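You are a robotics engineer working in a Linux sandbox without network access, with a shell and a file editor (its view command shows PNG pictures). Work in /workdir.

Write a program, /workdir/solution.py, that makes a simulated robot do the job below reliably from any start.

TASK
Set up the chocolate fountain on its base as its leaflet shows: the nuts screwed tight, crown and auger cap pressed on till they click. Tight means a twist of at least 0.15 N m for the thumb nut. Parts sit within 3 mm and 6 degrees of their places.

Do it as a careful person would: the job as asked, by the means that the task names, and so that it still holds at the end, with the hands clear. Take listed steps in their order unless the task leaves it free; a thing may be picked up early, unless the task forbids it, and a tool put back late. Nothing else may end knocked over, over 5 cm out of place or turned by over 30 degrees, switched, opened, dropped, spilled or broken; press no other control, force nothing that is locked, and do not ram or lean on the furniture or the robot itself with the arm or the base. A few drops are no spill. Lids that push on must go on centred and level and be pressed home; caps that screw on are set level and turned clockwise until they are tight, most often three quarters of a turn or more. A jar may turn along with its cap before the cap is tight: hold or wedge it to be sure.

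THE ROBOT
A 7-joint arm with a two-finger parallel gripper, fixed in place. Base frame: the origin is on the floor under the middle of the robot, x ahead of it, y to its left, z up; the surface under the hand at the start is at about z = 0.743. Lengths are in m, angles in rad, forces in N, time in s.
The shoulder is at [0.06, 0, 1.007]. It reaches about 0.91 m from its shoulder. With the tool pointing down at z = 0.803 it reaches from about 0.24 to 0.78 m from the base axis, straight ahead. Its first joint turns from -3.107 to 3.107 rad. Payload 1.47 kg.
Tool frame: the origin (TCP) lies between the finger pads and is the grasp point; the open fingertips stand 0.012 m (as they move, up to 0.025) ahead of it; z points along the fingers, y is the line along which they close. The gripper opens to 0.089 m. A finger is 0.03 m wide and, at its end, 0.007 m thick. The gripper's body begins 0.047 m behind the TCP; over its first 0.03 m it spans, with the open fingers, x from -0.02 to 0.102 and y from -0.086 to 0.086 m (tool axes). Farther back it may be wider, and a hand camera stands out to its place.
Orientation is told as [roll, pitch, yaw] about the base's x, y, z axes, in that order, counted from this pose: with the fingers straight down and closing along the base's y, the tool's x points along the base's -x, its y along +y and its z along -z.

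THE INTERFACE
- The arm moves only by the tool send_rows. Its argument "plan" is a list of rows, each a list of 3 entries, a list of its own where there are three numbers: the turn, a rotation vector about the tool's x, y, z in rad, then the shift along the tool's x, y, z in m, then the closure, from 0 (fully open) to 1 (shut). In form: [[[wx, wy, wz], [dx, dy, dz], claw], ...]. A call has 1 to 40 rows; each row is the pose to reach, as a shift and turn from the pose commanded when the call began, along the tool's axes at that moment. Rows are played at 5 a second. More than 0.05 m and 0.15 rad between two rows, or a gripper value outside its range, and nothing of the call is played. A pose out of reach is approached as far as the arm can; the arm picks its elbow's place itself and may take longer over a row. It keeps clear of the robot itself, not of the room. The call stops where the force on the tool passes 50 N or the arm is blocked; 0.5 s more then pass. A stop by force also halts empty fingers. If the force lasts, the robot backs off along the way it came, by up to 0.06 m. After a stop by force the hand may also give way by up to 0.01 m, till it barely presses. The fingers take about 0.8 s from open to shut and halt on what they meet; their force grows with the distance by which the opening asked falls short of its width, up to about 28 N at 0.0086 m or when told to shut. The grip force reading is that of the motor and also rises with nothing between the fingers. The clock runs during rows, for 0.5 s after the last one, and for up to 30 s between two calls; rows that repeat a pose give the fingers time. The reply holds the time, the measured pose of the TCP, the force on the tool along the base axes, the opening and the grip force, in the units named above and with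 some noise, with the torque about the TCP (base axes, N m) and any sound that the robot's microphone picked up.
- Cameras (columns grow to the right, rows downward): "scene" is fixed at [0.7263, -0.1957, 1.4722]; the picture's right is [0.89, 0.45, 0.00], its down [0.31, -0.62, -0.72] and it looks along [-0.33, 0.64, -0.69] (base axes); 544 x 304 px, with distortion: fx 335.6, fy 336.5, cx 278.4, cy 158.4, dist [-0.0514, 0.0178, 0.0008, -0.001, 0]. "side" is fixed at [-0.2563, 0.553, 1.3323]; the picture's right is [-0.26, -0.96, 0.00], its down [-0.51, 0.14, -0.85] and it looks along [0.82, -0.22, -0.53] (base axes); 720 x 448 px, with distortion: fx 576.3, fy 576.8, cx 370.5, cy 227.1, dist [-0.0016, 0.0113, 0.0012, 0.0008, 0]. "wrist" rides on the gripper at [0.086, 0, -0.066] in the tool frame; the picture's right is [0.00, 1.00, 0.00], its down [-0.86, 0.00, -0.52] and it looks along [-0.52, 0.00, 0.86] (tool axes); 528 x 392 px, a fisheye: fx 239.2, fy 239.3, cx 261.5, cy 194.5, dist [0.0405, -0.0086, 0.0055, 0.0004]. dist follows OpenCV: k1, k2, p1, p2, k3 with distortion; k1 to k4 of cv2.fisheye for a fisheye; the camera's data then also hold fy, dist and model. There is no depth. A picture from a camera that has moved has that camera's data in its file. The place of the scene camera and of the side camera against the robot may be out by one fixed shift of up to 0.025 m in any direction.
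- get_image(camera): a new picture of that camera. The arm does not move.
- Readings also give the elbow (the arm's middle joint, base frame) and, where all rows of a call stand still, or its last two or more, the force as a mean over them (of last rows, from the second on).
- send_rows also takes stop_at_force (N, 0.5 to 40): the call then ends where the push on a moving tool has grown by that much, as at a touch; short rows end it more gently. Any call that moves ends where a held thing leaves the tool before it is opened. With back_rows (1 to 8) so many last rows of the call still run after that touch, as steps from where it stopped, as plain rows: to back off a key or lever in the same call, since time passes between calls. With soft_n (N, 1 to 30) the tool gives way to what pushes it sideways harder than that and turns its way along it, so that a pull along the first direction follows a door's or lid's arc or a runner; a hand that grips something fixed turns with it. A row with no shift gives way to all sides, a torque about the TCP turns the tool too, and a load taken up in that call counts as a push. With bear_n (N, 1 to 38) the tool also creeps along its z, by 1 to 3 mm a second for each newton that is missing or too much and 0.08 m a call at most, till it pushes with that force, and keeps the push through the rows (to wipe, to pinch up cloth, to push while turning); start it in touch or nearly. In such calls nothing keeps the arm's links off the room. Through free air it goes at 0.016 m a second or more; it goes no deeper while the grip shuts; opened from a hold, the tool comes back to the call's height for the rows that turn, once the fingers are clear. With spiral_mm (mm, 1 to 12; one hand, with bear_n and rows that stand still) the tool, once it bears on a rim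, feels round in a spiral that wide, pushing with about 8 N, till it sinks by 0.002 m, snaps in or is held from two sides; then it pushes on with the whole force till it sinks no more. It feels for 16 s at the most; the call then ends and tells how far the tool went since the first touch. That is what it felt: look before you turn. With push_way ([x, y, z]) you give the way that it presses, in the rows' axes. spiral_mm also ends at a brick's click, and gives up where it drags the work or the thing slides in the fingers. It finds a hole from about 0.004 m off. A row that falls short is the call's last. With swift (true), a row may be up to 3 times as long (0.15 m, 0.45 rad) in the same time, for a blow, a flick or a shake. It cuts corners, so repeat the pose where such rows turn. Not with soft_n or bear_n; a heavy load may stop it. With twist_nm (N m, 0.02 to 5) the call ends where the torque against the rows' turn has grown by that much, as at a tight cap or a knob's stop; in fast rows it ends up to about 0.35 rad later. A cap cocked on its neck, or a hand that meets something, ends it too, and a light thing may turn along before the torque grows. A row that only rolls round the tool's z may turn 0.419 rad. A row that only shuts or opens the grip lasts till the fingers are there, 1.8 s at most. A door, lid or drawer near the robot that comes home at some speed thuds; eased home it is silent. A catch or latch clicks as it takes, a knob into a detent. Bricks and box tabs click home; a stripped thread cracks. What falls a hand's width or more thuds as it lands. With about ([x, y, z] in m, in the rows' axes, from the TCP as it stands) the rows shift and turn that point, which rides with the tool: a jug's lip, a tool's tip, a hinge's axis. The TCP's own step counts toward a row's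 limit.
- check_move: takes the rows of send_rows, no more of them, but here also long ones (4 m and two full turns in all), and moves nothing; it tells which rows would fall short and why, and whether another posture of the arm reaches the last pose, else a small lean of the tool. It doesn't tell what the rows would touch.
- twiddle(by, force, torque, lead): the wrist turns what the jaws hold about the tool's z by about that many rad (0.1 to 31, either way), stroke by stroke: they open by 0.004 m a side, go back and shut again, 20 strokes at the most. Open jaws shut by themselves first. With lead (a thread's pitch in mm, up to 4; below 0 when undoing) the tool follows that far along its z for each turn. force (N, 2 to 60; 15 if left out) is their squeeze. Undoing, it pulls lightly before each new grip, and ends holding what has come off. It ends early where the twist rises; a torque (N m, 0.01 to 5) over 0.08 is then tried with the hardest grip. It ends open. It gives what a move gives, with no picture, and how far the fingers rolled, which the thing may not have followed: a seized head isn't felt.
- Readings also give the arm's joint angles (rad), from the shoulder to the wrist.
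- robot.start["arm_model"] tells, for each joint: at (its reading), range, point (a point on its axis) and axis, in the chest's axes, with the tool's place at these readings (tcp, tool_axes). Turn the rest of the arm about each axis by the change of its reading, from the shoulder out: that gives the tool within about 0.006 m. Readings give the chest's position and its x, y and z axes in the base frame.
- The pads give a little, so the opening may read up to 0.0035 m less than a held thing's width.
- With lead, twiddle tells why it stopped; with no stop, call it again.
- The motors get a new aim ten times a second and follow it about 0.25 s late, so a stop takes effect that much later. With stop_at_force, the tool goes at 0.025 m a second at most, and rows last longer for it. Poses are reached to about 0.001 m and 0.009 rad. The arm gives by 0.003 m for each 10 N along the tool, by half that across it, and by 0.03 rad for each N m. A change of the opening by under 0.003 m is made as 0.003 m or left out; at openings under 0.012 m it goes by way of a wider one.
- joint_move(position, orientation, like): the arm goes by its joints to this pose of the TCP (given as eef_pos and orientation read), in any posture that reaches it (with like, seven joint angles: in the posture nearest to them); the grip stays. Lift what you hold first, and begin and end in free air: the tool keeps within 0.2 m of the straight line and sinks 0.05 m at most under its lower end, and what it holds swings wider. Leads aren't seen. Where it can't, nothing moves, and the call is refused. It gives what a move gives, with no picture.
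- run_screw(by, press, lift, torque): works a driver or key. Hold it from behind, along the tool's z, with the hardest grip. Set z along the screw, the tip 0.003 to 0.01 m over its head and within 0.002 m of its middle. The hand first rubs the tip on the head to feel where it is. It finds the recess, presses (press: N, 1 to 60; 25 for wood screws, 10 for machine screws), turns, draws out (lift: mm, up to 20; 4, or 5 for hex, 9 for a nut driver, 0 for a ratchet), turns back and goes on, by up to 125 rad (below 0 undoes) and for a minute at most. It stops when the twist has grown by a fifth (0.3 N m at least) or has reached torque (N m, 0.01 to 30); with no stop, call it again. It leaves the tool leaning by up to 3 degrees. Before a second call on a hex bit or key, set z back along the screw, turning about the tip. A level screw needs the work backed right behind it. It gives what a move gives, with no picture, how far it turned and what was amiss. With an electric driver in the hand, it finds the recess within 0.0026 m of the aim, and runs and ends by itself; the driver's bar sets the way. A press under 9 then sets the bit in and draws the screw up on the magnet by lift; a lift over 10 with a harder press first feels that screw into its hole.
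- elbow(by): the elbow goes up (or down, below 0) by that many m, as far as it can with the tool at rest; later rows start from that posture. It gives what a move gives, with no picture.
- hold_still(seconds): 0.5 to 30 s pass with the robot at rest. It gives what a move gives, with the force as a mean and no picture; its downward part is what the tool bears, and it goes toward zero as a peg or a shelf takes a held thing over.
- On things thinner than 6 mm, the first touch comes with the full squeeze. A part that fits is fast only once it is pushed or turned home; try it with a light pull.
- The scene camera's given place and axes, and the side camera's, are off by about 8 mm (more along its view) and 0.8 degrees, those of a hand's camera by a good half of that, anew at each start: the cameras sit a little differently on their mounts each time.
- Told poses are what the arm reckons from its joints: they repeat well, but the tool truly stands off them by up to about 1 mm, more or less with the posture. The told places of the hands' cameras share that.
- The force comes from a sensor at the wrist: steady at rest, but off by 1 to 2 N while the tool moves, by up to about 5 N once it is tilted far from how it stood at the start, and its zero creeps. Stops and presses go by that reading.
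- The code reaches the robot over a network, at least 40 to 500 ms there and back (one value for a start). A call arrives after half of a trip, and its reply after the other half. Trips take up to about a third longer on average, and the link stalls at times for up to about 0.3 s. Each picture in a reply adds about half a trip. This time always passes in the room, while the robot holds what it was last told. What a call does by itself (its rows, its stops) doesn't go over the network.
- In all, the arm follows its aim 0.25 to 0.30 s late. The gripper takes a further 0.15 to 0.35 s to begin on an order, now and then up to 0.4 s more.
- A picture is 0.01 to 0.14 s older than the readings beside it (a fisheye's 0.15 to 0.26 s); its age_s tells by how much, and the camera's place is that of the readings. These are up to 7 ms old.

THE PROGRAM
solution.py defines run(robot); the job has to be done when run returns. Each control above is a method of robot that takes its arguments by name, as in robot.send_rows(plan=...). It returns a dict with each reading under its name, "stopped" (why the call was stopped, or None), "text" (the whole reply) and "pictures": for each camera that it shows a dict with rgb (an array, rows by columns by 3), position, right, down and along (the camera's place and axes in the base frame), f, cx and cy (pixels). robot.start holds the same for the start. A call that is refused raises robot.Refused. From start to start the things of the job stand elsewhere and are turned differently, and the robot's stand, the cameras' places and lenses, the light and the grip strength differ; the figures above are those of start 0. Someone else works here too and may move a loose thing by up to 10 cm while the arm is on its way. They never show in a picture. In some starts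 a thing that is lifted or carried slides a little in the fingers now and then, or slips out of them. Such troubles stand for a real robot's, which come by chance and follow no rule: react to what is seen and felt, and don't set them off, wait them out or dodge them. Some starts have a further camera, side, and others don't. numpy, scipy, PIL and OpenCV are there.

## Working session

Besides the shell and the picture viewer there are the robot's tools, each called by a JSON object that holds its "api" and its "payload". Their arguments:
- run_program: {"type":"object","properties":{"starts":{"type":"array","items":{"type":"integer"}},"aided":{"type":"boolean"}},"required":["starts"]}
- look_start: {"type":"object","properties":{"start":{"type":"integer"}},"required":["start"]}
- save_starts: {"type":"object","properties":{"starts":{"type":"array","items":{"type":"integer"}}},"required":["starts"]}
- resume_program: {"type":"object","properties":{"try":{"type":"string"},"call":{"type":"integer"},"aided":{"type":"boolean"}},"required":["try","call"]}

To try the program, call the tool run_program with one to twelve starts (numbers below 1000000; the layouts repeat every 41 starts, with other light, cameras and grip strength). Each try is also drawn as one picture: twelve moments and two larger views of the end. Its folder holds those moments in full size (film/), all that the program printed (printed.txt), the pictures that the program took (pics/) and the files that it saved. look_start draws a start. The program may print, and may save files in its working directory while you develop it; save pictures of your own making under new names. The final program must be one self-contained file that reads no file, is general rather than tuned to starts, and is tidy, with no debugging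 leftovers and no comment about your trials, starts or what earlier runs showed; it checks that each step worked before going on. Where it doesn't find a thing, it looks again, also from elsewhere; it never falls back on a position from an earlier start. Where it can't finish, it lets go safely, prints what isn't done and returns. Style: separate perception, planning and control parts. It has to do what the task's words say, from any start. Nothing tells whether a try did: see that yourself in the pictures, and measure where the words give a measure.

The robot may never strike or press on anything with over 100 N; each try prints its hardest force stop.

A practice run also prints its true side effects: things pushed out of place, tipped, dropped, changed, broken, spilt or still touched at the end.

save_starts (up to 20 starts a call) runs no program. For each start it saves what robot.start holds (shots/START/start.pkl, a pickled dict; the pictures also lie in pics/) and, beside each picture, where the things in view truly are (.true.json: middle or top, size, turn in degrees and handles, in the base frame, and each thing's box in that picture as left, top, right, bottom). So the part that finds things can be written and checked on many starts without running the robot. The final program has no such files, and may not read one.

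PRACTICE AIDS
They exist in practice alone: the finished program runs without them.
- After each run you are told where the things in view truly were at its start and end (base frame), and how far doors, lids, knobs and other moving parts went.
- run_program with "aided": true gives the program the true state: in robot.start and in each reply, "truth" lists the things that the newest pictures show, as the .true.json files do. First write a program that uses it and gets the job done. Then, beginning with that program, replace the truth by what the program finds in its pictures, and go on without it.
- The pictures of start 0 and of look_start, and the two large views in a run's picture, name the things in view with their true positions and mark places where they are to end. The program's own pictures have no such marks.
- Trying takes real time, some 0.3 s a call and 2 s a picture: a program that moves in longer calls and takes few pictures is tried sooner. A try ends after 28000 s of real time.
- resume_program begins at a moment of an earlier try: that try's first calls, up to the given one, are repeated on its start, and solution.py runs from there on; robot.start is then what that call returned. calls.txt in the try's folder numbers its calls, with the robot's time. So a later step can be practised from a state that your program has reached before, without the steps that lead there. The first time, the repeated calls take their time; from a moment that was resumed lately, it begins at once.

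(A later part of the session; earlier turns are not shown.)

```bash
cd /workdir; cat dev/src/42_planner.py
```

```text
def hand_points(width, spacing):
    """Points on the edges of the hand's boxes and on their forward faces."""
    points = []
    for low, high in hand_boxes(width):
        gap = spacing if high[2] > -0.05 else 1.6 * spacing
        ticks = [np.linspace(a, b, int((b - a) / gap) + 2) for a, b in zip(low, high)]
        grid = np.stack(np.meshgrid(*ticks), -1).reshape(-1, 3)
        points.append(grid[(np.isclose(grid, low) | np.isclose(grid, high)).any(1)])
    return np.concatenate(points)


def part_points(shape):
    """Points round a part's outline and on its underside."""
    heights = np.linspace(shape.bottom, shape.top, int((shape.top - shape.bottom) / 0.02) + 2)
    radii = np.arange(0, shape.radius + MM, MM)
    points = [circle(radius, shape.bottom)[0][::4] for radius in np.arange(4 * MM, shape.radius - 5 * MM, 12 * MM)]
    for height in heights:
        inside = radii[shape.distance(np.outer(radii, [1, 0, 0]) + height * UP) <= 1.5 * MM]
        points.append(circle(inside.max(initial=0), height)[0][::4])
    return np.concatenate(points)


def righting_lean(axis):
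    """The tool's lean at which a direction in the tool frame points up."""
    return np.arctan2(axis[0], -axis[2])


class Grip:
    """How a part is held between the pads, which lie along its axis. Lengths are in mm.

    `foot` is the height on the part at which the fingertips end, `wall` the radius of a wall
    that is pinched instead of the whole part, and `leans` the tool's angles to the part's axis.
    """

    def __init__(self, width, foot, leans, squeeze=0.0, wall=0.0, across=None, lift=40, release=9):
        self.width, self.foot, self.squeeze, self.wall, self.lift = MM * np.array([width, foot, squeeze, wall, lift])
        self.leans, self.across = DEG * np.array(leans), across
        self.opening, self.release = self.width + 13 * MM, self.width + release * MM

    def variants(self, leans=None):
        """Tool poses in the part's frame, the preferred first."""
        for lean in self.leans if leans is None else leans:
            across = MM * (self.across or -13 * np.clip(lean / (40 * DEG), -1, 1))
            dip = (16 * MM + across * np.sign(lean)) * np.sin(abs(lean))
            axes = attitude(0, lean)
            for side in sorted({-self.wall, self.wall}):
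                yield Pose([0, side, self.foot + dip] - axes @ [across, 0, tip_reach(self.width)], axes)

    def holds(self, width):
        return max(self.width - 5 * MM, EMPTY) < width < self.width + 2.5 * MM

    def centred(self, in_hand):
        """A part's pose in the tool frame, after the pads have squared and centred it."""
        axis = in_hand.axis
        squared = in_hand.turned(np.cross(axis, unit(axis * [1, 0, 1])), in_hand @ (self.foot * UP))
        return squared.shifted([0, self.wall * np.sign(squared.p[1]) - squared.p[1], 0])


GRIPS = {
    SEAL: Grip(22, 1.8, [0, 12, -12, -24, 24], squeeze=18.5),
    AUGER: Grip(26, 104, [15, 31, 0, 45, -15], lift=60),
    TOWER: Grip(34, 137, [31, 15, 45, 0, 55]),
    NUT: Grip(21.5, 2.2, [-20], across=-5, release=6.5),
    SCREEN: Grip(3, 13.5, [45, 53], wall=68, release=7),
    TIERS[0]: Grip(55.5, 18.5, [55, 62]),
    TIERS[1]: Grip(51, 18.5, [55, 45, 62]),
    TIERS[2]: Grip(46.5, 18.5, [45, 55, 35]),
    TIERS[3]: Grip(42, 18.5, [35, 45, 25, 55]),
    CROWN: Grip(56, 8, [25, 10, 40, 0, -15]),
    CAP: Grip(25.5, 15.5, [25, 10, 40, 0, -15]),
}
HEADINGS = np.arange(0, 360, 10) * DEG
LEANS = (-30 * DEG, 65 * DEG)  # between these the hand clears the table
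SPARE_LEANS = DEG * np.array([0, 15, -10, 30, -28, 42, 55])  # for parts that are hemmed in
RIM_OPENING = 19 * MM
PRESS_OPENING = 12.5 * MM
UPRIGHT_REACH = 0.657  # how far from the shoulder the hand can stand upright over the fountain
PIN_TOP = 172  # mm over the bowl's floor: the top of the seated auger


class Seat:
    """Where a part belongs on the base. Lengths are in mm over the bowl's floor.

    `stops` are the heights at which the part halts on its way down, to be aimed, and `slack`
    is how much too high it may be let go. It fits again after a turn by `period`, and the arm
    needs `leeway` to turn it either way.
    """

    def __init__(self, base, shape, height, stops, slack=4, stud=None, period=0.0, leeway=0.0):
        self.base, self.shape, self.stud, self.period, self.leeway = base, shape, stud, period, leeway
        self.slack = slack * MM
        self.heights = MM * (np.array(stops) - height)
        self.place = Pose(height * MM * UP)
        if stud is not None:
            self.place = upright([0, 0, 0], stud) @ self.place.shifted([STUD_CIRCLE * MM, 0, 0])

    @property
    def pose(self):
        return self.base.pose @ self.place

    def turn(self, angle):
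        self.place = self.place @ upright([0, 0, 0], angle)

    def holds(self, thing):
        offset, tolerance = thing.pose.p - self.pose.p, {AUGER: 4, NUT: 3}.get(self.shape, 2.3) * MM
        return norm(level(offset)) < 2.5 * MM and abs(offset[2]) < tolerance and thing.pose.tilt < 5 * DEG

    def is_under(self, thing):
        """Whether a part has been seen on this seat, if not right down on it."""
        return thing.share > 0.3 and norm(level(thing.pose.p - self.pose.p)) < 4 * MM


class Planner:
    """Chooses poses and ways that the arm can take and that touch nothing."""

    def __init__(self, kinematics, scene):
        self.kinematics, self.scene = kinematics, scene

    def room(self, joints, points, ignore=()):
        """For each posture: the room that points on the tool, and the arm's links, have to the
        parts and the table, and to the surroundings."""
        p, R, axes, hinges = self.kinematics.forward(joints)
        links = np.stack([p - back * R[:, :, 2] for back in (0.2, 0.25)]
                         + [hinges[:, 4] - back * axes[:, 4] for back in (0, 0.07, 0.14, 0.21)]
                         + [hinges[:, 5] + side * axes[:, 5] for side in (-0.03, 0.03)], 1)
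        cloud = np.concatenate([p[:, None] + points @ R.transpose(0, 2, 1), links], 1)
        radii = np.r_[np.zeros(len(points)), np.full(links.shape[1], 0.045)]
        to_parts = self.scene.distance(cloud, ignore)
        to_parts[:, len(points):] += np.where(to_parts[:, len(points):] > 0.055, 1, 0)
        return (to_parts - radii).min(1), (self.scene.surroundings(cloud) - radii + (radii > 0) * 0.02).min(1)

    def costs(self, tools, width, rises=(), ignore=(), margin=1.5 * MM):
        """How bad each tool pose is, with the poses straight above it; and its joint angles."""
        joints, cost = self.kinematics.inverse(tools)
        above = joints
        for rise in rises:
            below = above
            above, more = self.kinematics.inverse([tool.shifted(rise * UP) for tool in tools], below)
            cost += np.where(np.abs(above - below).max(1) < 1.0, more / len(rises), np.inf)
        able = np.flatnonzero(np.isfinite(cost))
        if len(able):
            to_parts, to_surroundings = self.room(joints[able], hand_points(width, 7 * MM), ignore)
            cost[able] += np.where(to_parts > margin, np.clip(1 - (to_parts - margin) / 0.012, 0, None) ** 2 * 2, np.inf)
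            cost[able] += np.clip(1 - to_surroundings / 0.015, 0, None) ** 2
        return cost, joints

    def best(self, tools, width, rises=(), ignore=(), extra=0.0, margin=1.5 * MM):
        """The index of the best tool pose."""
        cost = self.costs(tools, width, rises, ignore, margin)[0] + extra
        if not np.isfinite(cost.min()):
            raise Trouble("the hand cannot get there")
        return cost.argmin()

    def viewpoint(self, target, distance, slant, heading=None, ignore=()):
        """A tool pose from which the camera sees a point, looking `slant` off the vertical."""
        outward = self.kinematics.outward(target)
        tools, extra = [], []
        for turn, change, back in itertools.product(np.arange(-165, 180, 15) * DEG, np.arange(-2, 3) * 9 * DEG, (1, 1.3)):
            sight = np.sin(slant + change) * direction(outward + turn) - np.cos(slant + change) * UP
            eye = target - back * distance * sight
            if any(other.hides(eye, target[None])[0] for other in self.scene.others(*ignore)
                   if norm(np.cross(sight, other.pose.p - eye)) < 0.2):
                continue
            axes = attitude(outward + turn, slant + change + CAMERA_PITCH - 12 * DEG)
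            tools.append(Pose(eye - axes @ CAMERA_MOUNT.p, axes))
            wanted = 0.3 * turn ** 2 if heading is None else 2 * wrap(outward + turn - heading) ** 2
            extra.append(wanted + (change / (15 * DEG)) ** 2 + 5 * (back - 1))
        if not tools:
            raise Trouble("the place is hidden")
        return tools[self.best(tools, FULL_OPENING, extra=np.array(extra), margin=15 * MM)]

    def _placing_costs(self, seat, tool_on_part, turns, thing, margin):
        """How bad it is to put a part down turned by each angle."""
        width = GRIPS[seat.shape].release
        rises = np.linspace(0, seat.heights[0], 3)[1:]
        return np.mean([self.costs([pose @ tool_on_part for pose in spun(seat.pose, turns + leeway)],
                                   width, rises, [thing], margin)[0]
                        for leeway in sorted({-seat.leeway, 0.0, seat.leeway})], 0)

    def _swing_costs(self, picks, places):
        """How bad it is to turn the hand between each tool pose of one list and each of another."""
        before, after = (np.array([wrap(heading_of(tool.R[:, 1]) + np.pi / 2 - self.kinematics.outward(tool.p))
                                   for tool in tools]) for tools in (picks, places))
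        return (0.1 + 0.5 * np.sin(picks[0].tilt)) * np.abs(before[:, None] - after)

    def grasp(self, thing, seat=None, near=None):
        """The tool's pose on a loose part; if possible one in which it can also be put on its seat.

        A grasp that is like the pose `near` is preferred.
        """
        if thing.toppled:
            return self._grasp_toppled(thing, near)
        grip = GRIPS[thing.shape]
        period = seat.period if seat and seat.period else HEADINGS[1]
        matching = np.where(np.abs(wrap(HEADINGS[:, None] - HEADINGS, period)) < DEG, 0, np.inf)
        least, tool = np.inf, None
        for handicap, leans in ((0, grip.leans), (20, SPARE_LEANS)):
            for rank, variant in enumerate(grip.variants(leans) if least > handicap else ()):
                picks = [pose @ variant for pose in spun(thing.pose, HEADINGS)]
                cost = self.costs(picks, grip.opening, [grip.lift, grip.lift + 0.03], [thing])[0] + handicap + 0.15 * rank
                if near:
                    cost += [3 * near.gap(pick)[1] + 20 * near.gap(pick)[0] for pick in picks]
                if seat and cost.min() < least:
                    swings = self._swing_costs(picks, [pose @ variant for pose in spun(seat.pose, HEADINGS)])
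                    placing = self._placing_costs(seat, variant, HEADINGS, thing, -0.5 * MM)
                    cost += np.minimum((matching + swings + placing).min(1), 50)
                if cost.min() < least:
                    least, tool = cost.min(), picks[cost.argmin()]
        if not tool:
            raise Trouble(f"the hand cannot get at the {thing.shape.name}")
        return tool

    def can_take(self, thing):
        try:
            self.grasp(thing)
        except Trouble:
            return False
        return True

    def first_to_take(self, things):
        """One of the things that the hand can get at, else a neighbour that hems the first one in."""
        for thing in filter(self.can_take, things):
            return thing
        loose = self.scene.loose
        near = [other for other in loose if other not in things and norm(other.pose.p - things[0].pose.p) < 0.2]
        options = []
        for other in filter(self.can_take, near):
            self.scene.loose = [thing for thing in loose if thing is not other]
            gap = norm(other.pose.p - things[0].pose.p) - other.shape.radius - 0.3 * other.shape.top
            options.append((not self.can_take(things[0]), other.shape is AUGER, gap, other))
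            self.scene.loose = loose
        return min(options, key=lambda option: option[:3])[3] if options else things[0]

    def _grasp_toppled(self, thing, near):
        """The tool's pose across a toppled part, such that leaning the hand stands it up best."""
        grip, pose = GRIPS[thing.shape], thing.pose
        waist = pose @ ((11 * MM if thing.shape is NUT else thing.shape.middle[2]) * UP)
        height = waist[2] - thing.middle[2] + thing.shape.depth(pose.tilt) - 1.5 * MM
        headings = heading_of(pose.axis) + (HEADINGS if pose.tilt > 165 * DEG else DEG * np.array([0, 15, 165, 180, 195, 345]))
        tools, extra = [], []
        for heading, lean, across in itertools.product(headings, DEG * np.array([-20, -10, 0, 15, 30]), MM * np.array([-8, 0, 7])):
            def corner_dip(lean):
                return 16 * MM * abs(np.sin(lean)) + across * np.sin(lean)

            axes, deep = attitude(heading, lean), min((height - corner_dip(lean)) / np.cos(lean), 9 * MM)
            if deep > 1 * MM:
                axis = pose.axis @ axes
                end = np.clip(righting_lean(axis), *LEANS)
                tools.append(Pose(waist - axes @ [across, 0, tip_reach(grip.width) - deep], axes))
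                extra.append(abs(righting_lean(axis) - end) / (10 * DEG) + (corner_dip(end) - deep) / (6 * MM)
                             + 8 * abs(axis[1]) + (2 * near.gap(tools[-1])[1] if near else 0))
        if not tools:
            raise Trouble(f"the {thing.shape.name} lies too flat to be taken")
        return tools[self.best(tools, grip.opening, [grip.lift, grip.lift + 0.03], [thing], np.array(extra))]

    def turn_for(self, seat, in_hand, thing):
        """By how much to turn a seat, so that the arm can put the held part on it; None if it cannot."""
        turns, tool = np.arange(0, 2 * np.pi - DEG, seat.period or HEADINGS[1]), in_hand.inverse()
        cost = self._placing_costs(seat, tool, turns, thing, -3.5 * MM)
        cost += self._swing_costs([thing.pose @ tool], [pose @ tool for pose in spun(seat.pose, turns)])[0]
        return turns[cost.argmin()] if np.isfinite(cost.min()) else None

    def parking(self, thing, in_hand):
        """A tool pose that stands the held part on a roomy spot of the mat, as upright as may be."""
        x, y = np.meshgrid(np.arange(-0.24, 0.25, 0.015), np.arange(-0.14, 0.15, 0.015))
        spots = self.scene.mat @ np.c_[x.ravel(), y.ravel(), 0 * x.ravel()]
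        room = np.min([norm(level(spots - other.middle)) - other.shape.radius for other in self.scene.things], 0)
        room = np.minimum(room - thing.shape.radius, 0.05) - 0.03 * np.abs(norm(level(spots - self.kinematics.shoulder)) - 0.48)
        order = [k for k in np.argsort(-room)[:20] if room[k] > 0]
        if not order:
            raise Trouble(f"there is no room for the {thing.shape.name}")
        width, axes = GRIPS[thing.shape].release, attitude(0, np.clip(righting_lean(in_hand.axis), *LEANS))
        lowest = (np.r_[hand_points(width, 14 * MM), in_hand @ part_points(thing.shape)] @ axes[2]).min()
        tool = Pose(-level(axes @ (in_hand @ thing.shape.middle)) - lowest * UP, axes)
        tools = [upright(spots[k], heading) @ tool for k in order for heading in HEADINGS[::2]]
        return tools[self.best(tools, width, [0.04], extra=np.repeat(-100 * room[order], len(HEADINGS[::2])))]

    def fingertips_over(self, point, in_funnel=False):
        """A tool pose, as upright as may be, with the fingertips a little over a point.

        A leaning hand stands off, so that its push still goes through the point.
        """
        tools, extra = [], []
        for lean, heading in itertools.product(DEG * np.array([0, 1.5, 3, 5, 10, 15]), HEADINGS):
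            axes, off = attitude(heading, lean), 14 * MM * lean if in_funnel else 12 * MM * bool(lean)
            tools.append(Pose(point + 8 * MM * UP - axes @ [-off, 0, tip_reach(PRESS_OPENING)], axes))
            extra.append(lean / DEG)
        return tools[self.best(tools, PRESS_OPENING, extra=np.array(extra), margin=-5 * MM)]

    def stroke(self, stud):
        """The first and last heading between which the hand can turn a nut on a stud."""
        grip, headings = GRIPS[NUT], np.arange(52, -53, -4) * DEG
        tools = [pose @ next(grip.variants()) for pose in spun(stud, headings)]
        cost, joints = self.costs(tools, grip.release, [0.025], self.scene.things)
        first, best = 0, (0.0, 0.0)
        for last in range(len(headings)):
            if not np.isfinite(cost[last]):
                first = last + 1
            elif np.abs(joints[last] - joints[max(last - 1, first)]).max() > 0.4:
                first = last
            elif headings[first] - headings[last] > best[0] - best[1]:
                best = (headings[first], headings[last])
        return best

    def rim_path(self, angle, place):
        """Tool poses that pinch the bowl's rim and draw the base round and to a place.

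        The turn is cut short if need be. Also gives the pose in which the base will end.
        """
        slope, options = 47.5 * DEG, []
        for heading, side in itertools.product(HEADINGS, (-1, 1)):
            out = direction(heading)
            along, across = -np.cos(slope) * out - np.sin(slope) * UP, side * np.cross(UP, out)
            pinch = Pose(92 * MM * out + 20.5 * MM * UP - 5 * MM * along, np.c_[across, np.cross(along, across), along])
            stations = self._base_stations(out, angle, place)
            clear = pinch.shifted(-0.04 * along)
            tools = [stations[0] @ clear] + [station @ pinch for station in stations] + [stations[-1] @ clear]
            crowded = any(norm(level(thing.pose.p - station.p)) < 0.07 + thing.shape.radius
                          for thing in self.scene.loose for station in stations)
            options.append((tools, stations[-1], (norm(level(stations[-1].p - place)) / 0.02) ** 2 + 20 * crowded))
        cost, joints = self.costs([tool for option in options for tool in option[0]], RIM_OPENING, [0.03], self.scene.built)
        smooth = np.abs(np.diff(joints.reshape(len(options), -1, 7), axis=1)).max((1, 2)) < 0.8
        cost = np.where(smooth, cost.reshape(len(options), -1).mean(1), np.inf) + [option[2] for option in options]
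        if cost.min() > 8 and abs(angle) > 25 * DEG:
            return self.rim_path(0.75 * angle, place)
        if not np.isfinite(cost.min()):
            raise Trouble("the base cannot be turned")
        return options[cost.argmin()][:2]

    def _base_stations(self, out, angle, place):
        """Poses of the base as it is drawn by the rim at `out`: it slides, turns, and slides again.

        Drawn sideways, it turns about a point on its other side; drawn in or out, it only slides.
        """
        base, pivot = self.scene.base.pose, -35 * MM * out
        turned = base.turned(angle * UP, base @ pivot)
        ways = np.array([base.R @ out, turned.R @ out])
        slides = np.clip(np.linalg.solve(ways @ ways.T + 0.15 * np.eye(2), ways @ (place - turned.p)), -0.03, 0.03)
        slid = base.shifted(slides[0] * ways[0])
        stations = [base] + [slid.turned(part * UP, slid @ pivot) for part in np.linspace(0, angle, 6)]
        return stations + [stations[-1].shifted(slides[1] * ways[1])]

    def resting_pose(self, tool, turn):
        """A high pose near the robot, that far round it from the tool."""
        joints = np.array([[self.kinematics.outward(tool.p) + turn, -0.2, 0, 1.6, 0, 1.35, 0]])
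        p, R = self.kinematics.forward(joints)[:2]
        return Pose(p[0], R[0]), joints[0]

    def route(self, start, start_joints, goal, width, held=None):
        """Poses from start to goal: straight up, over by the joints, and straight down."""
        points = hand_points(width, 14 * MM)
        if held:
            points = np.r_[points, start.inverse() @ (held.pose @ part_points(held.shape))]
        goal_joints, cost = self.kinematics.inverse([goal])
        if not np.isfinite(cost[0]):
            raise Trouble("the hand cannot get there")
        rises = [0, 0.02, 0.05, 0.09, 0.14, 0.19, 0.24, 0.30, 0.36]
        ups = self._column(start, self.kinematics.plain(start, start_joints), rises)
        downs = self._column(goal, goal_joints[0], rises)
        ends = np.minimum(*self.room(np.array([ups[0], downs[0]]), points))
        best = (-np.inf, None)
        pairs = sorted(itertools.product(range(len(ups)), range(len(downs))),
                       key=lambda pair: max(start.p[2] + rises[pair[0]], goal.p[2] + rises[pair[1]]) + 0.004 * sum(pair))
        for detour, (a, b) in itertools.product((None, self._arch, self._retreat), pairs):
            path = self._between([ups[a]] + ([detour(ups[a], downs[b])] if detour else []) + [downs[b]])
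            path, tilt = self._kept_upright(path, held.pose.axis @ start.R) if held else (path, 0.0)
            places = self.kinematics.forward(path)[0]
            needed = np.minimum(0.022, np.minimum(
                ends[0] - 2 * MM + 0.5 * norm(places - start.p), ends[1] - 2 * MM + 0.5 * norm(places - goal.p)))
            spare = min((np.minimum(*self.room(path, points)) - needed).min(), 0.0)
            if spare > -0.012 and spare - 0.02 * tilt > best[0]:
                best = (spare - 0.02 * tilt, (a, b, path))
            if best[0] == 0:
                break
        if best[1] is None:
            raise Trouble("there is no free way")
        a, b, path = best[1]
        over = [Pose(p, R) for p, R in zip(*self.kinematics.forward(path)[:2])]
        corners = [start] + 2 * [start.shifted(rises[a] * UP)] + over[1:-1] + [goal.shifted(rises[b] * UP), goal]
        return [pose for here, there in itertools.pairwise(corners) for pose in line(here, there, 0.045, 0.14)]

    def _column(self, tool, joints, rises):
        """Postures for a pose and those above it, as far up as the arm reaches."""
        column = [joints]
        for rise in rises[1:]:
            joints, cost = self.kinematics.inverse([tool.shifted(rise * UP)], column[-1])
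            if not np.isfinite(cost[0]):
                break
            column.append(joints[0])
        return column

    def _kept_upright(self, path, axis):
        """Bends a path, so that a held part tilts little more on the way than at the ends.

        Where the arm cannot do that, the path stays. Also gives the tilt that is then too much.
        """
        p, R = self.kinematics.forward(path)[:2]
        tilts = np.arccos(np.clip((R @ axis)[:, 2], -1, 1))
        excess = np.clip(tilts - max(tilts[0], tilts[-1]) - 8 * DEG, 0, None)
        if not excess.any():
            return path, 0.0
        righted = rotation(excess[:, None] * unit(np.cross(R @ axis, UP))) @ R
        joints, cost = self.kinematics.inverse([Pose(*pose) for pose in zip(p, righted)], path)
        if np.isfinite(cost[excess > 0]).all() and np.abs(np.diff(joints, axis=0)).max() < 0.5:
            return joints, 0.0
        return path, excess.max()

    def _arch(self, a, b):
        """A posture half way between two others, a little higher than both and nearer to the robot."""
        middle = (a + b) / 2
        p, R = self.kinematics.forward(np.array([middle, a, b]))[:2]
        top = p[0] + (p[1:, 2].max() + 0.02 - p[0, 2]) * UP - 0.05 * direction(self.kinematics.outward(p[0]))
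        joints, cost = self.kinematics.inverse([Pose(top, R[0])], middle)
        return joints[0] if np.isfinite(cost[0]) else middle

    @staticmethod
    def _retreat(a, b):
        """A high posture near the robot, half way between two others."""
        middle = (a + b) / 2
        return np.array([middle[0], -0.3, 0, 1.65, 0, 1.3, middle[6]])

    def _between(self, stations):
        path = [stations[0]]
        for a, b in itertools.pairwise(stations):
            p, R = self.kinematics.forward(np.linspace(a, b, 9))[:2]
            gaps = np.array([Pose(p[k], R[k]).gap(Pose(p[k + 1], R[k + 1])) for k in range(8)])
            path += list(np.linspace(a, b, int(8 * (gaps / [0.04, 0.125]).max()) + 2)[1:])
```

```bash
cd /workdir; cat dev/src/60_worker.py
```

```text
SURVEY_ROUNDS = [
    ([(-0.2, -0.09), (0, -0.09), (0.2, -0.09), (0.2, 0.1), (0, 0.1), (-0.2, 0.1)], 8 * DEG),
    ([(-0.3, 0), (-0.1, -0.15), (-0.1, 0.12), (0.1, 0.12), (0.1, -0.15), (0.3, 0)], 22 * DEG),
]
SEARCH = np.r_[np.zeros((1, 3)), 1.1 * MM * direction(DEG * np.array([0, 120, 240, 60, 180, 300])),
               2 * MM * direction(DEG * np.array([30, 150, 270, 90, 210, 330]))]


class Worker:
    """The robot's skills: to travel, look, pick up, put down and press, always checking by eye."""

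    def __init__(self, robot):
        self.arm = Arm(robot)
        self.scene = Scene()
        self.planner = Planner(self.arm.kinematics, self.scene)
        self.mount = CAMERA_MOUNT
        self.calibrated = False
        self.held = None
        self.in_hand = None  # the held part's pose in the tool frame

    # -- moving

    def held_pose(self):
        return self.arm.pose @ self.in_hand

    def travel(self, goal, width=None):
        """Goes to a pose by a free way. Empty fingers take the given opening on the way."""
        arm = self.arm
        if not self.held and abs(arm.joints[2]) > 1.5:
            self.untangle()
        if width is not None:
            arm.claw = arm.claw_for(width)
        for _ in range(3):
            arm.raise_elbow()
            if self.held:
                self.held.pose = self.held_pose()
            poses = self.planner.route(arm.aim, arm.joints, goal, max(arm.width, width or 0), self.held)
            if arm.reach(goal, poses):
                return arm.raise_elbow()
            self.check_load()
            self.untangle()
        raise Trouble(f"the arm does not get there: {arm.stopped}")

    def check_load(self):
        if self.held and (self.arm.dropped or self.arm.width < EMPTY):
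            self.arm.dropped = False
            raise Trouble(f"the {self.held.shape.name} left the fingers")

    def untangle(self, turn=0.0):
        """Rises into free air and takes a plain posture there, turned aside if so asked."""
        arm = self.arm
        self.rise(max(0.02, TABLE_Z + 0.38 - arm.pose.p[2]))
        goal, joints = self.planner.resting_pose(arm.pose, turn)
        for elbow in (0, 0.7, -0.7):
            if arm.swing(goal, joints + [0, 0, elbow, 0, 0, 0, 0]):
                return

    def rise(self, height):
        self.arm.move(self.arm.aim.shifted(height * UP), 0.015)

    # -- looking

    def look(self):
        self.arm.rest()
        if self.held:
            self.held.pose = self.held_pose()
        return View(self.arm.picture(), self.arm.pose, self.arm.width, self.mount)

    def look_at(self, point, distance, slant, heading=None, ignore=()):
        self.travel(self.planner.viewpoint(point, distance, slant, heading, ignore), None if self.held else FULL_OPENING)
        return self.look()

    def look_round(self, point, distance, slant, turns, ignore=()):
        """Views of a point from several sides, as far as the hand gets there."""
        for turn in turns:
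            try:
                yield self.look_at(point, distance, slant, self.arm.kinematics.outward(point) + turn, ignore)
            except Trouble:
                self.check_load()

    def in_the_way(self, *things):
        """All that may hide the given things."""
        return self.scene.others(*things) + ([self.held] if self.held and self.held not in things else [])

    def find_mat(self):
        """Finds the mat in the first pictures, else in further ones with the arm elsewhere."""
        pictures = list(self.arm.robot.start["pictures"].values())
        for turn in (0.0, 0.6, -1.2):
            if turn:
                self.untangle(turn)
                pictures += [self.arm.picture(camera) for camera in ("scene", "wrist")]
            mat = find_mat([Picture(data) for data in pictures])
            if mat:
                away = mat.R[:, 1] @ (mat.p - self.arm.kinematics.shoulder) > 0
                return mat if away else mat @ upright([0, 0, 0], np.pi)
        raise Trouble("the mat with the parts is not in sight")

    def survey(self, wanted):
        """Finds the base and the wanted loose parts anew, with further views while some are missing."""
        scene, views = self.scene, []
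        scene.mat, scene.loose = scene.mat or self.find_mat(), []
        scene.beware_of(wanted)
        for spots, slant in SURVEY_ROUNDS:
            for spot in spots:
                with contextlib.suppress(Trouble):
                    views.append(self.look_at(scene.mat @ [*spot, 0], 0.32, slant))
            if len(views) < 2:
                continue
            if not self.calibrated:
                self.mount = calibrate(views, CAMERA_MOUNT, [4 * MM, 4 * MM, 10 * MM] + [0.012] * 3)[0]
                scene.mat_colour = colour_of_mat(scene.mat, views)
            if not self.find_fountain(views):
                continue
            if not self.calibrated:
                self.mount = calibrate(views, self.mount, [1 * MM] * 3 + [0.007] * 3, [scene.base])[0]
                self.calibrated = True
            scene.loose = detect(wanted, views, scene.top_view(views), scene.built)
            fallen = [shape for shape in scene.missing(wanted) if shape in SMALL]
            scene.loose += detect(fallen, views, scene.bowl_view(views), scene.built[1:], [scene.base])
            if not scene.missing(wanted):
                break
        if not scene.built:
            raise Trouble("the base is not to be found")
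        scene.beware_of(scene.missing(wanted))

    def find_fountain(self, views):
        """Looks for the base, with all that is on it, where it was and anywhere else."""
        scene = self.scene
        found = detect([BASE], views, scene.top_view(views), [])
        if not scene.built:
            scene.built = found
            return bool(found)
        before, results = scene.base.pose, []
        for place in [before.p] + [base.pose.p for base in found]:
            carry(scene.built, before.shifted(level(place - before.p)))
            share = fit_fountain(scene.built, nearest_views(views, place), self.in_the_way(*scene.built), 6 * MM, 55 * DEG)
            results.append((share, scene.base.pose))
        share, pose = max(results, key=lambda result: result[0])
        carry(scene.built, pose if share > 0.25 else before)
        return share > 0.25

    def refind_fountain(self):
        views = []
        for view in self.look_round(self.scene.base.pose.p, 0.33, 22 * DEG, DEG * np.array([-45, 45, 0, 90, -90]),
                                    self.scene.built):
            views.append(view)
            if len(views) > 1 and self.find_fountain(views):
                return
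        raise Trouble("the base is not to be found")

    def check_fountain(self, views, ignore=()):
        """Fits the fountain to fresh views, so that it is known as the hand now stands."""
        scene = self.scene
        before = scene.base.pose
        others = [thing for thing in self.in_the_way(*scene.built) if thing not in ignore]
        if fit_fountain(scene.built, views, others) < 0.2:
            carry(scene.built, before)
            return False
        return True

    def check_held(self):
        """Takes a picture and fits the held part in it."""
        view = self.look()
        self.check_load()
        if fit_held(self.held, view) < 0.2 or not GRIPS[self.held.shape].holds(self.arm.width):
            raise Trouble(f"the {self.held.shape.name} is not seen square between the fingers")
        self.in_hand = view.tool.inverse() @ self.held.pose
        return view

    # -- handling

    def come_down(self, tool, width):
        """Goes down to a pose among the tall loose parts by touch, since they may have been moved."""
        tops = [thing.pose.p[2] + thing.shape.top for thing in self.scene.loose if norm(thing.pose.p - tool.p) < 0.35]
        drop = max(tops, default=0) + 0.025 - tool.p[2]
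        if drop > 0.02 and np.isfinite(self.arm.kinematics.inverse([tool.shifted(drop * UP)])[1][0]):
            self.travel(tool.shifted(drop * UP), width)
            if self.arm.advance(-drop * UP, 5, 5 * MM):
                raise Trouble("the hand met something on its way down")

    def pick(self, thing, seat):
        """Looks twice on the way down to a loose part, grips it and lifts it a little."""
        arm, scene, grip = self.arm, self.scene, GRIPS[thing.shape]
        tool, views = self.planner.grasp(thing, seat), []
        self.come_down(tool.shifted((grip.lift + 0.03) * UP), grip.opening)
        for height in (grip.lift + 0.03, 0.025):
            self.travel(tool.shifted(height * UP), grip.opening)
            views.append(self.look())
            if not refit(thing, views, scene.others(thing), scene.mat_colour):
                raise Trouble(f"the {thing.shape.name} is no longer where it was")
            tool = self.planner.grasp(thing, seat, near=tool)
        self.travel(tool.shifted(0.025 * UP))
        if arm.advance(tool.p - arm.pose.p, step=5 * MM) and arm.pose.p[2] > tool.p[2] + 2 * MM:
            raise Trouble(f"the fingers met something on their way to the {thing.shape.name}")
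        unloaded = arm.force
        if not arm.open(grip.squeeze) or norm(arm.force - unloaded) > 12 or not grip.holds(arm.width):
            arm.open(grip.opening)
            raise Trouble(f"the fingers did not close well on the {thing.shape.name}")
        scene.loose.remove(thing)
        self.held, self.in_hand = thing, grip.centred(arm.pose.inverse() @ thing.pose)
        arm.dropped = False
        if not arm.move(arm.aim.shifted(grip.lift * UP), 0.008):
            raise Trouble(f"the {thing.shape.name} did not come up: {arm.stopped}")
        self.check_held()

    def hover(self, pose):
        """Brings the held part to a pose close by."""
        if not self.arm.reach(pose @ self.in_hand.inverse()):
            raise Trouble(f"the {self.held.shape.name} cannot be held over its place")

    def aim_at(self, seat, height):
        """Sets the held part that high over its seat, as both are seen in one picture."""
        for _ in range(3):
            self.hover(seat.pose.shifted(height * UP))
            before, view = self.in_hand, self.check_held()
            if np.greater(before.gap(self.in_hand), (10 * MM, 10 * DEG)).any():
                raise Trouble(f"the {self.held.shape.name} has slid in the fingers")
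            if not self.check_fountain([view]):
                raise Trouble("the fountain is not seen where it was")
            distance, angle = self.held.pose.gap(seat.pose.shifted(height * UP))
            if distance < 1.5 * MM and angle < 2 * DEG:
                break
        self.hover(seat.pose.shifted(height * UP))

    def bring(self, seat):
        """Carries the held part over its seat and aims it at each stop on the way down."""
        self.travel(seat.pose.shifted(seat.heights[0] * UP) @ self.in_hand.inverse())
        for height in seat.heights:
            self.lower_to(seat, height)
            self.aim_at(seat, height)

    def height_over(self, seat):
        return self.held_pose().p[2] - seat.pose.p[2]

    def lower_to(self, seat, height, slack=2 * MM, turns=(0.0,)):
        """Lowers the held part. Where it catches too high, it tries other turns and places."""
        if self.height_over(seat) < height + 1 * MM:
            return
        for offset, turn in itertools.product(SEARCH, turns):
            if offset.any() or turn:
                self.rise(3 * MM)
                self.hover((seat.pose @ upright(offset, turn)).shifted(self.height_over(seat) * UP))
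            self.arm.advance((height - self.height_over(seat)) * UP)
            self.check_load()
            if self.height_over(seat) < height + slack:
                return seat.turn(turn)
        raise Trouble(f"the {self.held.shape.name} does not go down")

    def release(self, rise=0.03):
        """Lets go of the held part and draws the hand up."""
        thing = self.held
        thing.pose, self.held = self.held_pose(), None
        self.scene.loose.append(thing)
        self.arm.open(GRIPS[thing.shape].release)
        if rise:
            self.rise(rise)
        return thing

    def lift_clear(self):
        """Draws the held part up off the fountain."""
        pose, base = self.held_pose(), self.scene.base.pose
        on_axis = norm(level(pose.p - base.p)) < 0.02 and len(self.scene.built) > 1
        self.rise(max(base.p[2] + (PIN_TOP + 8 if on_axis else 35) * MM - pose.p[2], 0.01))

    def put_down(self):
        """Stands the held part on a free spot of the mat."""
        tool = self.planner.parking(self.held, self.in_hand)
        self.travel(tool.shifted(0.02 * UP))
        self.arm.advance(-0.035 * UP, step=2 * MM)
        self.release(GRIPS[self.held.shape].lift)

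    def press(self, point, limit, done, in_funnel=False):
        """Presses on a point from above with the fingertips."""
        self.travel(self.planner.fingertips_over(point, in_funnel), PRESS_OPENING)
        return self.arm.press(limit, done)

    def fingertip_height(self):
        tool = self.arm.pose
        return (tool @ [0, 0, tip_reach(self.arm.width)])[2] - 14 * MM * abs(tool.R[2, 0])

    def sits(self, thing, seat):
        """Looks whether a part sits on its seat, from where the hand is and then from elsewhere."""
        views, top = [], seat.pose @ (thing.shape.top * UP)
        further = self.look_round(top, 0.2, 55 * DEG, (-50 * DEG, 50 * DEG), [thing] if thing.shape is NUT else self.scene.things)
        for view in itertools.chain([self.look()], further):
            views.append(view)
            self.check_fountain([view], [thing])
            if fit_seated(thing, seat.pose, views, self.in_the_way(thing)) > 0.25 and seat.holds(thing):
                return True
        return False
```

```bash
cd /workdir; cat dev/src/70_job.py; cat dev/tail.py | head -120
```

```text
# ======================================================================================
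# The job
# ======================================================================================

LEAFLET = [SEAL, AUGER, TOWER, NUT, NUT, NUT, SCREEN, *TIERS, CROWN, CAP]
TIER_HEIGHTS = [36.3, 65.5, 93.3, 119.5]  # mm over the bowl's floor
MOST_SETBACKS = 10
THREAD_PITCH = 1 * MM
TIGHT = 0.17  # N m, a little over what the task asks for
LEAST_STROKE = 38 * DEG


class NutDriver:
    """Turns a nut on a stud clockwise with the fingers, stroke by stroke."""

    def __init__(self, arm, nut, stud, stroke):
        self.arm, self.nut, self.stud = arm, nut, stud
        self.first, self.last = stroke
        self.height = np.clip(nut.pose.p[2] - stud.p[2], 0, 6.5 * MM)
        self.grip = GRIPS[NUT]

    def tool(self, heading, sunk=0.0):
        return self.stud @ upright(max(self.height - sunk, 0) * UP, heading) @ next(self.grip.variants())

    @property
    def heading(self):
        return wrap(heading_of(self.stud.R.T @ self.arm.aim.R[:, 1]) + np.pi / 2)

    def arc(self, end, step):
        """Tool poses from the present heading to another; clockwise, they follow the thread."""
        start = self.heading
        return [self.tool(heading, max(start - heading, 0) / (2 * np.pi) * THREAD_PITCH)
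                for heading in np.linspace(start, end, int(abs(end - start) / step) + 2)[1:]]

    def go_back(self, shut):
        """Lets go of the nut, goes back to the start of the stroke, and may take it anew."""
        arm, opened = self.arm, self.arm.claw_for(self.grip.release)
        poses = [arm.aim] + self.arc(self.first, 20 * DEG) + [self.tool(self.first)] * 3
        if not arm.play(poses, [opened] * (len(poses) - 1) + [1.0 if shut else opened], swift=True):
            raise Trouble(f"the hand was stopped at a thumb nut: {arm.stopped}")
        if shut and not self.grip.holds(arm.width):
            raise Trouble("the thumb nut is not on its stud")

    def drive(self):
        arm, unloaded, turned = self.arm, self.arm.force, 0.0
        due = 2 * np.pi * (self.height / THREAD_PITCH + 1.5)
        while turned < due + 4 * np.pi:
            self.go_back(shut=True)
            arm.give_way(unloaded)
            poses = self.arc(self.last, 8 * DEG)
            free = arm.play(poses + poses[-1:], twist_nm=0.2)
            if free:
                arm.give_way(unloaded)
            angle = max(self.first - self.heading, 0)
            turned += max(angle, 20 * DEG)
            self.height = max(self.height - angle / (2 * np.pi) * THREAD_PITCH, 0)
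            self.nut.pose = self.stud.shifted(self.height * UP)
            if (not free or turned > due) and self.tighten():
                arm.open(self.grip.release)
                arm.play(self.arc((self.first + self.last) / 2, 7 * DEG))
                return
        raise Trouble("a thumb nut does not get tight")

    def tighten(self):
        """Turns on in small steps and measures the twist; tells whether the nut bore enough."""
        arm = self.arm
        self.go_back(shut=False)
        arm.rest(1.0)
        unloaded, twists = arm.twist_about(self.stud.p), []
        arm.open(0)
        for pose in self.arc(max(self.last, self.first - 36 * DEG), 3 * DEG):
            arm.play([pose] * 3)
            twists.append(arm.twist_about(self.stud.p) - unloaded)
            if sum(twists[-3:]) / 3 > 1.35 * TIGHT or arm.stopped:
                break
        return sum(sorted(twists)[-3:]) / 3 >= TIGHT


class Job(Worker):
    """The leaflet's steps: each part is fetched, put on its seat, made fast and checked."""

    def __init__(self, robot):
        super().__init__(robot)
        self.left = list(LEAFLET)
        self.open_studs = list(STUD_HEADINGS)
        self.home = None  # where the base stood before it was turned
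        self.seat = None  # of the part in work
        self.placed = None  # that part, once it has been let go on its seat
        self.clicks = 0  # how many had been heard before it was put on
        self.setbacks = 0  # how often it has gone wrong

    def run(self):
        while self.left:
            try:
                if self.setbacks:
                    self.recover(afresh=self.setbacks % 2 == 0)
                self.fit_next()
                self.setbacks = 0
            except Trouble as trouble:
                self.setbacks += 1
                if self.setbacks > MOST_SETBACKS:
                    raise
                print(f"Once more: {trouble}.")

    def fit_next(self):
        shape, scene = self.left[0], self.scene
        if not self.placed and not self.held and not scene.find(shape):
            self.survey(self.left)
            self.placed = self.seat and self.fallen_onto(self.seat)
        if not self.placed:
            self.seat = self.seat_for(shape)
            if self.held and not self.suits(self.seat):
                self.put_down()
            if not self.held:
                self.fetch(self.seat)
            self.put_on(self.seat)
        thing, seat = self.placed, self.seat
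        self.make_fast(thing, seat)
        if not self.sits(thing, seat):
            raise Trouble(f"the {shape.name} does not sit right")
        thing.pose, self.placed, self.seat = seat.pose, None, None
        scene.loose.remove(thing)
        scene.built.append(thing)
        self.left.pop(0)
        if shape is NUT:
            self.open_studs.remove(seat.stud)

    # -- after a setback

    def recover(self, afresh):
        """Gets the hand free and looks again. With `afresh`, the part is taken anew."""
        scene = self.scene
        self.arm.rest(1.0)
        if self.held and self.arm.width > EMPTY:
            self.lift_clear()
            seen = self.still_holds()
            self.refind_fountain()
            if afresh or not seen:
                self.put_down()
            if not seen:
                scene.loose = []
            return
        self.held = None
        self.arm.open(self.arm.width + 6 * MM)
        self.rise(0.06)
        if self.placed:
            self.refind_fountain()
            if self.sits(self.placed, self.seat) or self.seat.is_under(self.placed):
                if afresh and self.placed.shape is not NUT and not self.seat.holds(self.placed):
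                    self.placed = None
                return
        self.placed, scene.loose = None, []

    def fallen_onto(self, seat):
        """The part for a seat, if it has ended up there after all."""
        scene = self.scene
        if seat.shape in scene.missing(self.left):
            thing = Thing(seat.shape, seat.pose)
            scene.loose.append(thing)
            if not self.sits(thing, seat) and not seat.is_under(thing):
                scene.loose.remove(thing)
        return next((thing for thing in scene.find(seat.shape) if seat.is_under(thing) and not thing.toppled), None)

    def withdraw(self):
        """Sets down what the hand still holds, and takes the hand clear."""
        if self.held:
            with contextlib.suppress(Trouble):
                self.lift_clear()
                self.put_down()
        if self.held:
            self.arm.advance(-0.4 * UP)
        self.arm.open(self.arm.width + 6 * MM)
        self.rise(0.08)

    def still_holds(self):
        try:
            self.check_held()
        except Trouble:
            return False
        return True

    # -- putting a part on

    def seat_for(self, shape):
        base = self.scene.base
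        if shape is SEAL:
            return Seat(base, shape, 0, [30], slack=13)
        if shape is AUGER:
            return Seat(base, shape, 10, [30], leeway=42 * DEG)
        if shape is TOWER:
            return Seat(base, shape, -0.5, [PIN_TOP + 8, 25], period=shape.period)
        if shape is NUT:
            return self.nut_seat(self.reachable_stud())
        if shape is SCREEN:
            if self.home:
                self.turn_base_back()
                self.home = None
            return Seat(base, shape, 0, [PIN_TOP + 14, 30])
        if shape in TIERS:
            return Seat(base, shape, TIER_HEIGHTS[TIERS.index(shape)], [PIN_TOP + 8])
        return Seat(base, shape, 149 if shape is CROWN else 157.3, [PIN_TOP + 6], slack=5)

    def fetch(self, seat):
        """Takes the part for a seat.

        What hems it in is set aside first, and so is the part itself till it can be gripped as it has to be.
        """
        for _ in range(5):
            things = self.scene.find(seat.shape)
            if not things:
                raise Trouble(f"the {seat.shape.name} is not to be found")
            thing = self.planner.first_to_take(things)
            toppled = thing.toppled
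            self.pick(thing, seat if thing in things and seat.shape is not NUT else None)
            if norm(level(thing.pose.p - seat.base.pose.p)) < BASE.radius:
                self.lift_clear()
            if self.suits(seat):
                return
            self.put_down()
            if toppled or thing.toppled:
                self.survey(self.left)
        raise Trouble(f"the {seat.shape.name} cannot be gripped as it has to be")

    def suits(self, seat):
        """Whether the hand holds the part for a seat, and so that it can put it on."""
        if self.held.shape is not seat.shape or self.held.toppled:
            return False
        if seat.shape is NUT:
            lean_off = righting_lean(self.in_hand.axis) - GRIPS[NUT].leans[0]
            return abs(lean_off) < 7 * DEG and self.arm.width < GRIPS[NUT].width + 1 * MM
        return self.planner.turn_for(seat, self.in_hand, self.held) is not None

    def put_on(self, seat):
        """Lowers the held part onto its seat and lets go."""
        self.clicks = self.arm.clicks
        if seat.shape is NUT:
            return self.start_nut(seat)
        seat.turn(self.planner.turn_for(seat, self.in_hand, self.held))
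        self.bring(seat)
        if seat.shape is AUGER:
            self.feel_square(seat)
        self.lower_to(seat, -2 * MM, seat.slack + 2 * MM, DEG * np.array([0, 2, -2] if seat.shape is TOWER else [0]))
        self.placed = self.release()

    def feel_square(self, seat):
        """Turns the auger till it sinks onto the shaft's square, and on to the middle of its play."""
        arm, axis = self.arm, seat.pose.p
        self.lower_to(seat, 3 * MM, 10 * MM)
        arm.move(arm.aim.shifted(-2.5 * MM * UP))
        for angle in (-48 * DEG, 100 * DEG):
            if arm.turn_to_stop(axis, angle, 0.12):
                break
        first = arm.pose
        if not arm.turn_to_stop(axis, -np.sign(angle) * 35 * DEG, 0.12):
            raise Trouble("the auger does not take the shaft")
        arm.move(arm.aim.toward(first, 0.5), turn=3 * DEG)
        seat.turn(wrap(self.held_pose().yaw - seat.pose.yaw))

    def make_fast(self, thing, seat):
        if thing.shape is SEAL:
            self.press_seal(seat)
        elif thing.shape is NUT:
            self.screw_down(thing, seat)
        elif thing.shape is CROWN:
            self.click_on(thing, seat, 17 * MM)
        elif thing.shape is CAP:
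            self.click_on(thing, seat, CAP.top + 2 * MM)

    def press_seal(self, seat):
        """Pushes the seal down its shaft. Where it jams, it is eased and pushed anew."""
        top = seat.pose @ (SEAL.top * UP)
        for limit in (22, 25, 28):
            if self.press(top + 13 * MM * UP, limit + self.setbacks, lambda: self.fingertip_height() < top[2] + 0.2 * MM):
                break
        self.rise(0.03)
        self.arm.open(0.04)

    def click_on(self, thing, seat, height):
        """Presses a part down, with the fingertips that high on it, till it clicks.

        After a setback the fingertips are set a little elsewhere.
        """
        if self.arm.clicks > self.clicks:
            return
        self.check_fountain([self.look()], [thing])
        thing.pose = seat.pose
        self.press(seat.pose @ (height * UP + SEARCH[self.setbacks]), 43, lambda: self.arm.clicks > self.clicks,
                   in_funnel=thing.shape is CROWN)
        self.rise(0.025)
        self.arm.open(0.07)
        if self.arm.clicks == self.clicks:
            raise Trouble(f"the {thing.shape.name} did not click")

    # -- the nuts

    def nut_seat(self, stud):
        return Seat(self.scene.base, NUT, 4, [23], stud=stud)

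    def stroke_at(self, pose):
        first, last = self.planner.stroke(pose)
        return first - last

    def start_nut(self, seat):
        """Sets the held nut on its stud and turns it a little, so that the thread takes."""
        arm = self.arm
        first, last = self.planner.stroke(seat.pose)
        seat.turn((first + last) / 2 - heading_of(self.in_hand.inverse().R[:, 1]) - np.pi / 2)
        self.bring(seat)
        self.lower_to(seat, 4 * MM, 4.5 * MM)
        arm.turn_to_stop(seat.pose.p, (last - first) / 2, 0.2)
        self.placed = self.release(rise=0)

    def screw_down(self, nut, seat):
        stud = self.nut_seat(seat.stud).pose.shifted(level(nut.pose.p - seat.pose.p))
        if self.stroke_at(stud) < 12 * DEG:
            raise Trouble("the hand has no room to turn a thumb nut")
        driver = NutDriver(self.arm, nut, stud, self.planner.stroke(stud))
        middle = driver.tool((driver.first + driver.last) / 2)
        if self.arm.pose.p[2] > middle.p[2] + 0.01:
            self.travel(middle.shifted(0.025 * UP), driver.grip.release)
            if self.arm.advance(-0.025 * UP):
                raise Trouble("the fingers met something on their way to a thumb nut")
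        driver.drive()
        self.rise(0.025)

    def reachable_stud(self):
        """A stud without a nut at which the hand has room to turn. The base is turned if need be."""
        for _ in range(4):
            stud = max(self.open_studs, key=lambda stud: self.stroke_at(self.nut_seat(stud).pose))
            pose, base = self.nut_seat(stud).pose, self.scene.base.pose
            if self.stroke_at(pose) >= LEAST_STROKE:
                return stud
            self.home = self.home or base
            place = self.home.p - 0.025 * direction(self.arm.kinematics.outward(base.p))
            for angle in sorted(np.arange(-100, 101, 10) * DEG, key=abs):
                if self.stroke_at(pose.turned(angle * UP, base.p).shifted(place - base.p)) > 1.4 * LEAST_STROKE:
                    self.turn_base(angle, place)
                    break
        raise Trouble("a stud is out of reach")

    def turn_base(self, angle, place):
        """Pinches the bowl's rim and draws the base round; it lags a little behind the fingers."""
        arm = self.arm
        if self.held:
            self.put_down()
        (before, *tools, after), end = self.planner.rim_path(angle + 3.5 * DEG * np.sign(angle), place)
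        self.travel(before, RIM_OPENING)
        if arm.advance(tools[0].p - before.p, 5, 5 * MM):
            arm.move(before)
            raise Trouble("the fingers met something at the bowl's rim")
        arm.open(0)
        if arm.width > EMPTY:
            arm.play([pose for a, b in itertools.pairwise(tools) for pose in line(a, b, 5 * MM, 2.5 * DEG)] + tools[-1:])
            carry(self.scene.built, end)
        arm.open(RIM_OPENING)
        arm.move(arm.aim.shifted(-0.04 * arm.aim.axis), 0.01)
        self.refind_fountain()

    def turn_base_back(self):
        """Brings the base back home, or as much nearer as the hand needs to stand upright over it."""
        home, shoulder = self.home, self.arm.kinematics.shoulder
        outward = level(home.p - shoulder)
        nearer = np.clip(norm(outward) - UPRIGHT_REACH, 0, 0.028)
        for _ in range(4):
            base = self.scene.base.pose
            angle = wrap(home.yaw - base.yaw)
            too_far = norm(level(base.p - shoulder)) > max(norm(outward) - nearer, UPRIGHT_REACH) + 0.01
            if abs(angle) < 15 * DEG and norm(home.p - base.p) < max(0.03, nearer + 0.012) and not too_far:
                return
            self.turn_base(angle, home.p - nearer * unit(outward))


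def run(robot):
    job = Job(robot)
    try:
        job.run()
    except Trouble as trouble:
        print(f"Stopped: {trouble}. Not done: {', '.join(shape.name for shape in job.left)}.")
    with contextlib.suppress(Trouble):
        job.withdraw()


# ---------------------------------------------------------------- development only
import pickle, time, traceback, functools
_L=open('log.txt','w'); _S={'n':0,'t':0,'views':[],'truth':{},'depth':0,'job':None}
np.set_printoptions(suppress=True,linewidth=250,precision=1)
def _log(*a): print(f"{_S['n']:4d} {_S['t']:6.1f}",' '*_S['depth'],*a,file=_L,flush=True)
class _Robot:
    def __init__(s,r): s.r=r; s.start=r.start; s.Refused=r.Refused
    def __getattr__(s,name):
        def call(**k):
            _S['n']+=1
            try: rep=getattr(s.r,name)(**k)
            except s.r.Refused as e: _log('REFUSED',name,e); raise
            _S['t']=rep.get('time_s',_S['t'])
            if name!='get_image':
                extra=[l for l in rep['text'].split('\n') if l.startswith(('heard','stopped'))]
                _log('.',name[:4],len(k.get('plan',())),{a:b for a,b in k.items() if a in('stop_at_force','twist_nm')} or '',np.array(rep['eef_pos'])*1e3,'F',np.array(rep['wrist_force']),'T%.2f'%rep['torque'][2],'h%.1f'%(rep['orientation'][2]/DEG),'w %.1f g %.0f'%(rep['gripper_width']*1e3,rep['grip_force']),'q',np.array(rep['joint angles']),'e%.2f'%rep['elbow'][2],*[e[:90] for e in extra])
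            else: _S['truth']=rep.get('truth')
            return rep
        return call
def _fmt(x):
    if isinstance(x,Thing): return f"<{x.shape.name} {x.pose.p*1e3} t{x.pose.tilt/DEG:.1f}"+(f" y{x.pose.yaw/DEG:.1f}" if x.shape.period else '')+f" s{getattr(x,'share',0):.2f}>"
    if isinstance(x,Seat): return f"seat{x.pose.p*1e3}"
    if isinstance(x,Shape): return x.name
    if isinstance(x,Pose): return f"P{x.p*1e3}h{(heading_of(x.R[:,1])+np.pi/2)/DEG:.0f}/{np.arccos(min(1,abs(x.R[2,2])))/DEG:.0f}"
    if isinstance(x,View): return f"v{x.index}"
    if isinstance(x,(list,tuple)): return '['+' '.join(map(_fmt,x[:15]))+']' if x and not isinstance(x[0],Pose) else '[..]'
    if isinstance(x,(float,np.floating)): return f"{x:.4f}"
    if isinstance(x,np.ndarray): return str(np.round(x,4).tolist())
    return '' if callable(x) else str(x)
def _wrap(cls,name,after=None):
    f=getattr(cls,name)
    @functools.wraps(f)
    def g(s,*a,**k):
        _log('>',name,*map(_fmt,a)); _S['depth']+=1; t=time.process_time()
        try: r=f(s,*a,**k)
        except Trouble as e:
            if not getattr(e,'told',0): _log('TROUBLE',name,e); e.told=1
            raise
        finally: _S['depth']-=1
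        _log('<',name,_fmt(r) if r is not None else '',after(s,*a) if after else '',f'cpu{time.process_time()-t:.0f}')
        return r
    setattr(cls,name,g)
_look=Worker.look
def _look2(s):
    v=_look(s); v.index=len(_S['views']); _S['views'].append(1)
    names={id(x):k for k,x in globals().items() if isinstance(x,Shape)}
    things=[(t.shape.name,t.pose.p,t.pose.R,'built' if t in s.scene.built else 'held' if t is s.held else 'loose') for t in s.scene.things+([s.held] if s.held else [])]
    pickle.dump(dict(rgb=v.rgb,focus=v.focus,centre=v.centre,bend=v.bend,tool=(v.tool.p,v.tool.R),width=v.width,mount=(s.mount.p,s.mount.R),things=things,truth=_S['truth'],call=_S['n'],mat=(s.scene.mat.p,s.scene.mat.R),mat_colour=s.scene.mat_colour),open(f'v{v.index:03d}.pkl','wb'))
    _log('view',v.index); return v
Worker.look=_look2
def _wrapf(name,after):
    f=globals()[name]
    def g(*a,**k):
        pre=after(*a); r=f(*a,**k); _log('=',name,pre,'->',after(*a),_fmt(r)); return r
    globals()[name]=g
for _n in('refit','fit_held','fit_seated'): _wrapf(_n,lambda t,*a:_fmt(t))
_wrapf('fit_fountain',lambda b,*a:_fmt(b[0]))
_wrap(Worker,'survey',lambda s,*a:_fmt(s.scene.things)+' mount '+str(np.r_[(CAMERA_MOUNT.inverse()@s.mount).p,rotation_vector((CAMERA_MOUNT.inverse()@s.mount).R)]*1e3))
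_wrap(Worker,'lower_to',lambda s,seat,*a:'h %.1f'%(s.height_over(seat)*1e3))
_wrap(NutDriver,'tighten',lambda s,*a:'h%.1f '%(s.height*1e3)+str(np.round(np.array(_S['tw'][1:])-_S['tw'][0],2).tolist()+(_S['tw'].clear() or [])))
_S['tw']=[]; _ta=Arm.twist_about
def _ta2(s,p): r=_ta(s,p); _S['tw'].append(r); return r
Arm.twist_about=_ta2
for _n in('come_down','put_down','travel','untangle','pick','bring','release','press','sits','refind_fountain','lift_clear'): _wrap(Worker,_n)
for _n in [n for n in vars(Job) if n.startswith(('turn_base','screw_down','recover','feel_','click_on','fallen_','withdraw'))]: _wrap(Job,_n)
_wrap(Job,'fit_next',lambda s:'DONE '+str(13-len(s.left)))
_run=run
def run(robot):
    try: _run(_Robot(robot))
    except Exception: _log(traceback.format_exc()); print(traceback.format_exc()[-200:])
    print('time',_S['t'],'calls',_S['n'],'views',len(_S['views']))
```

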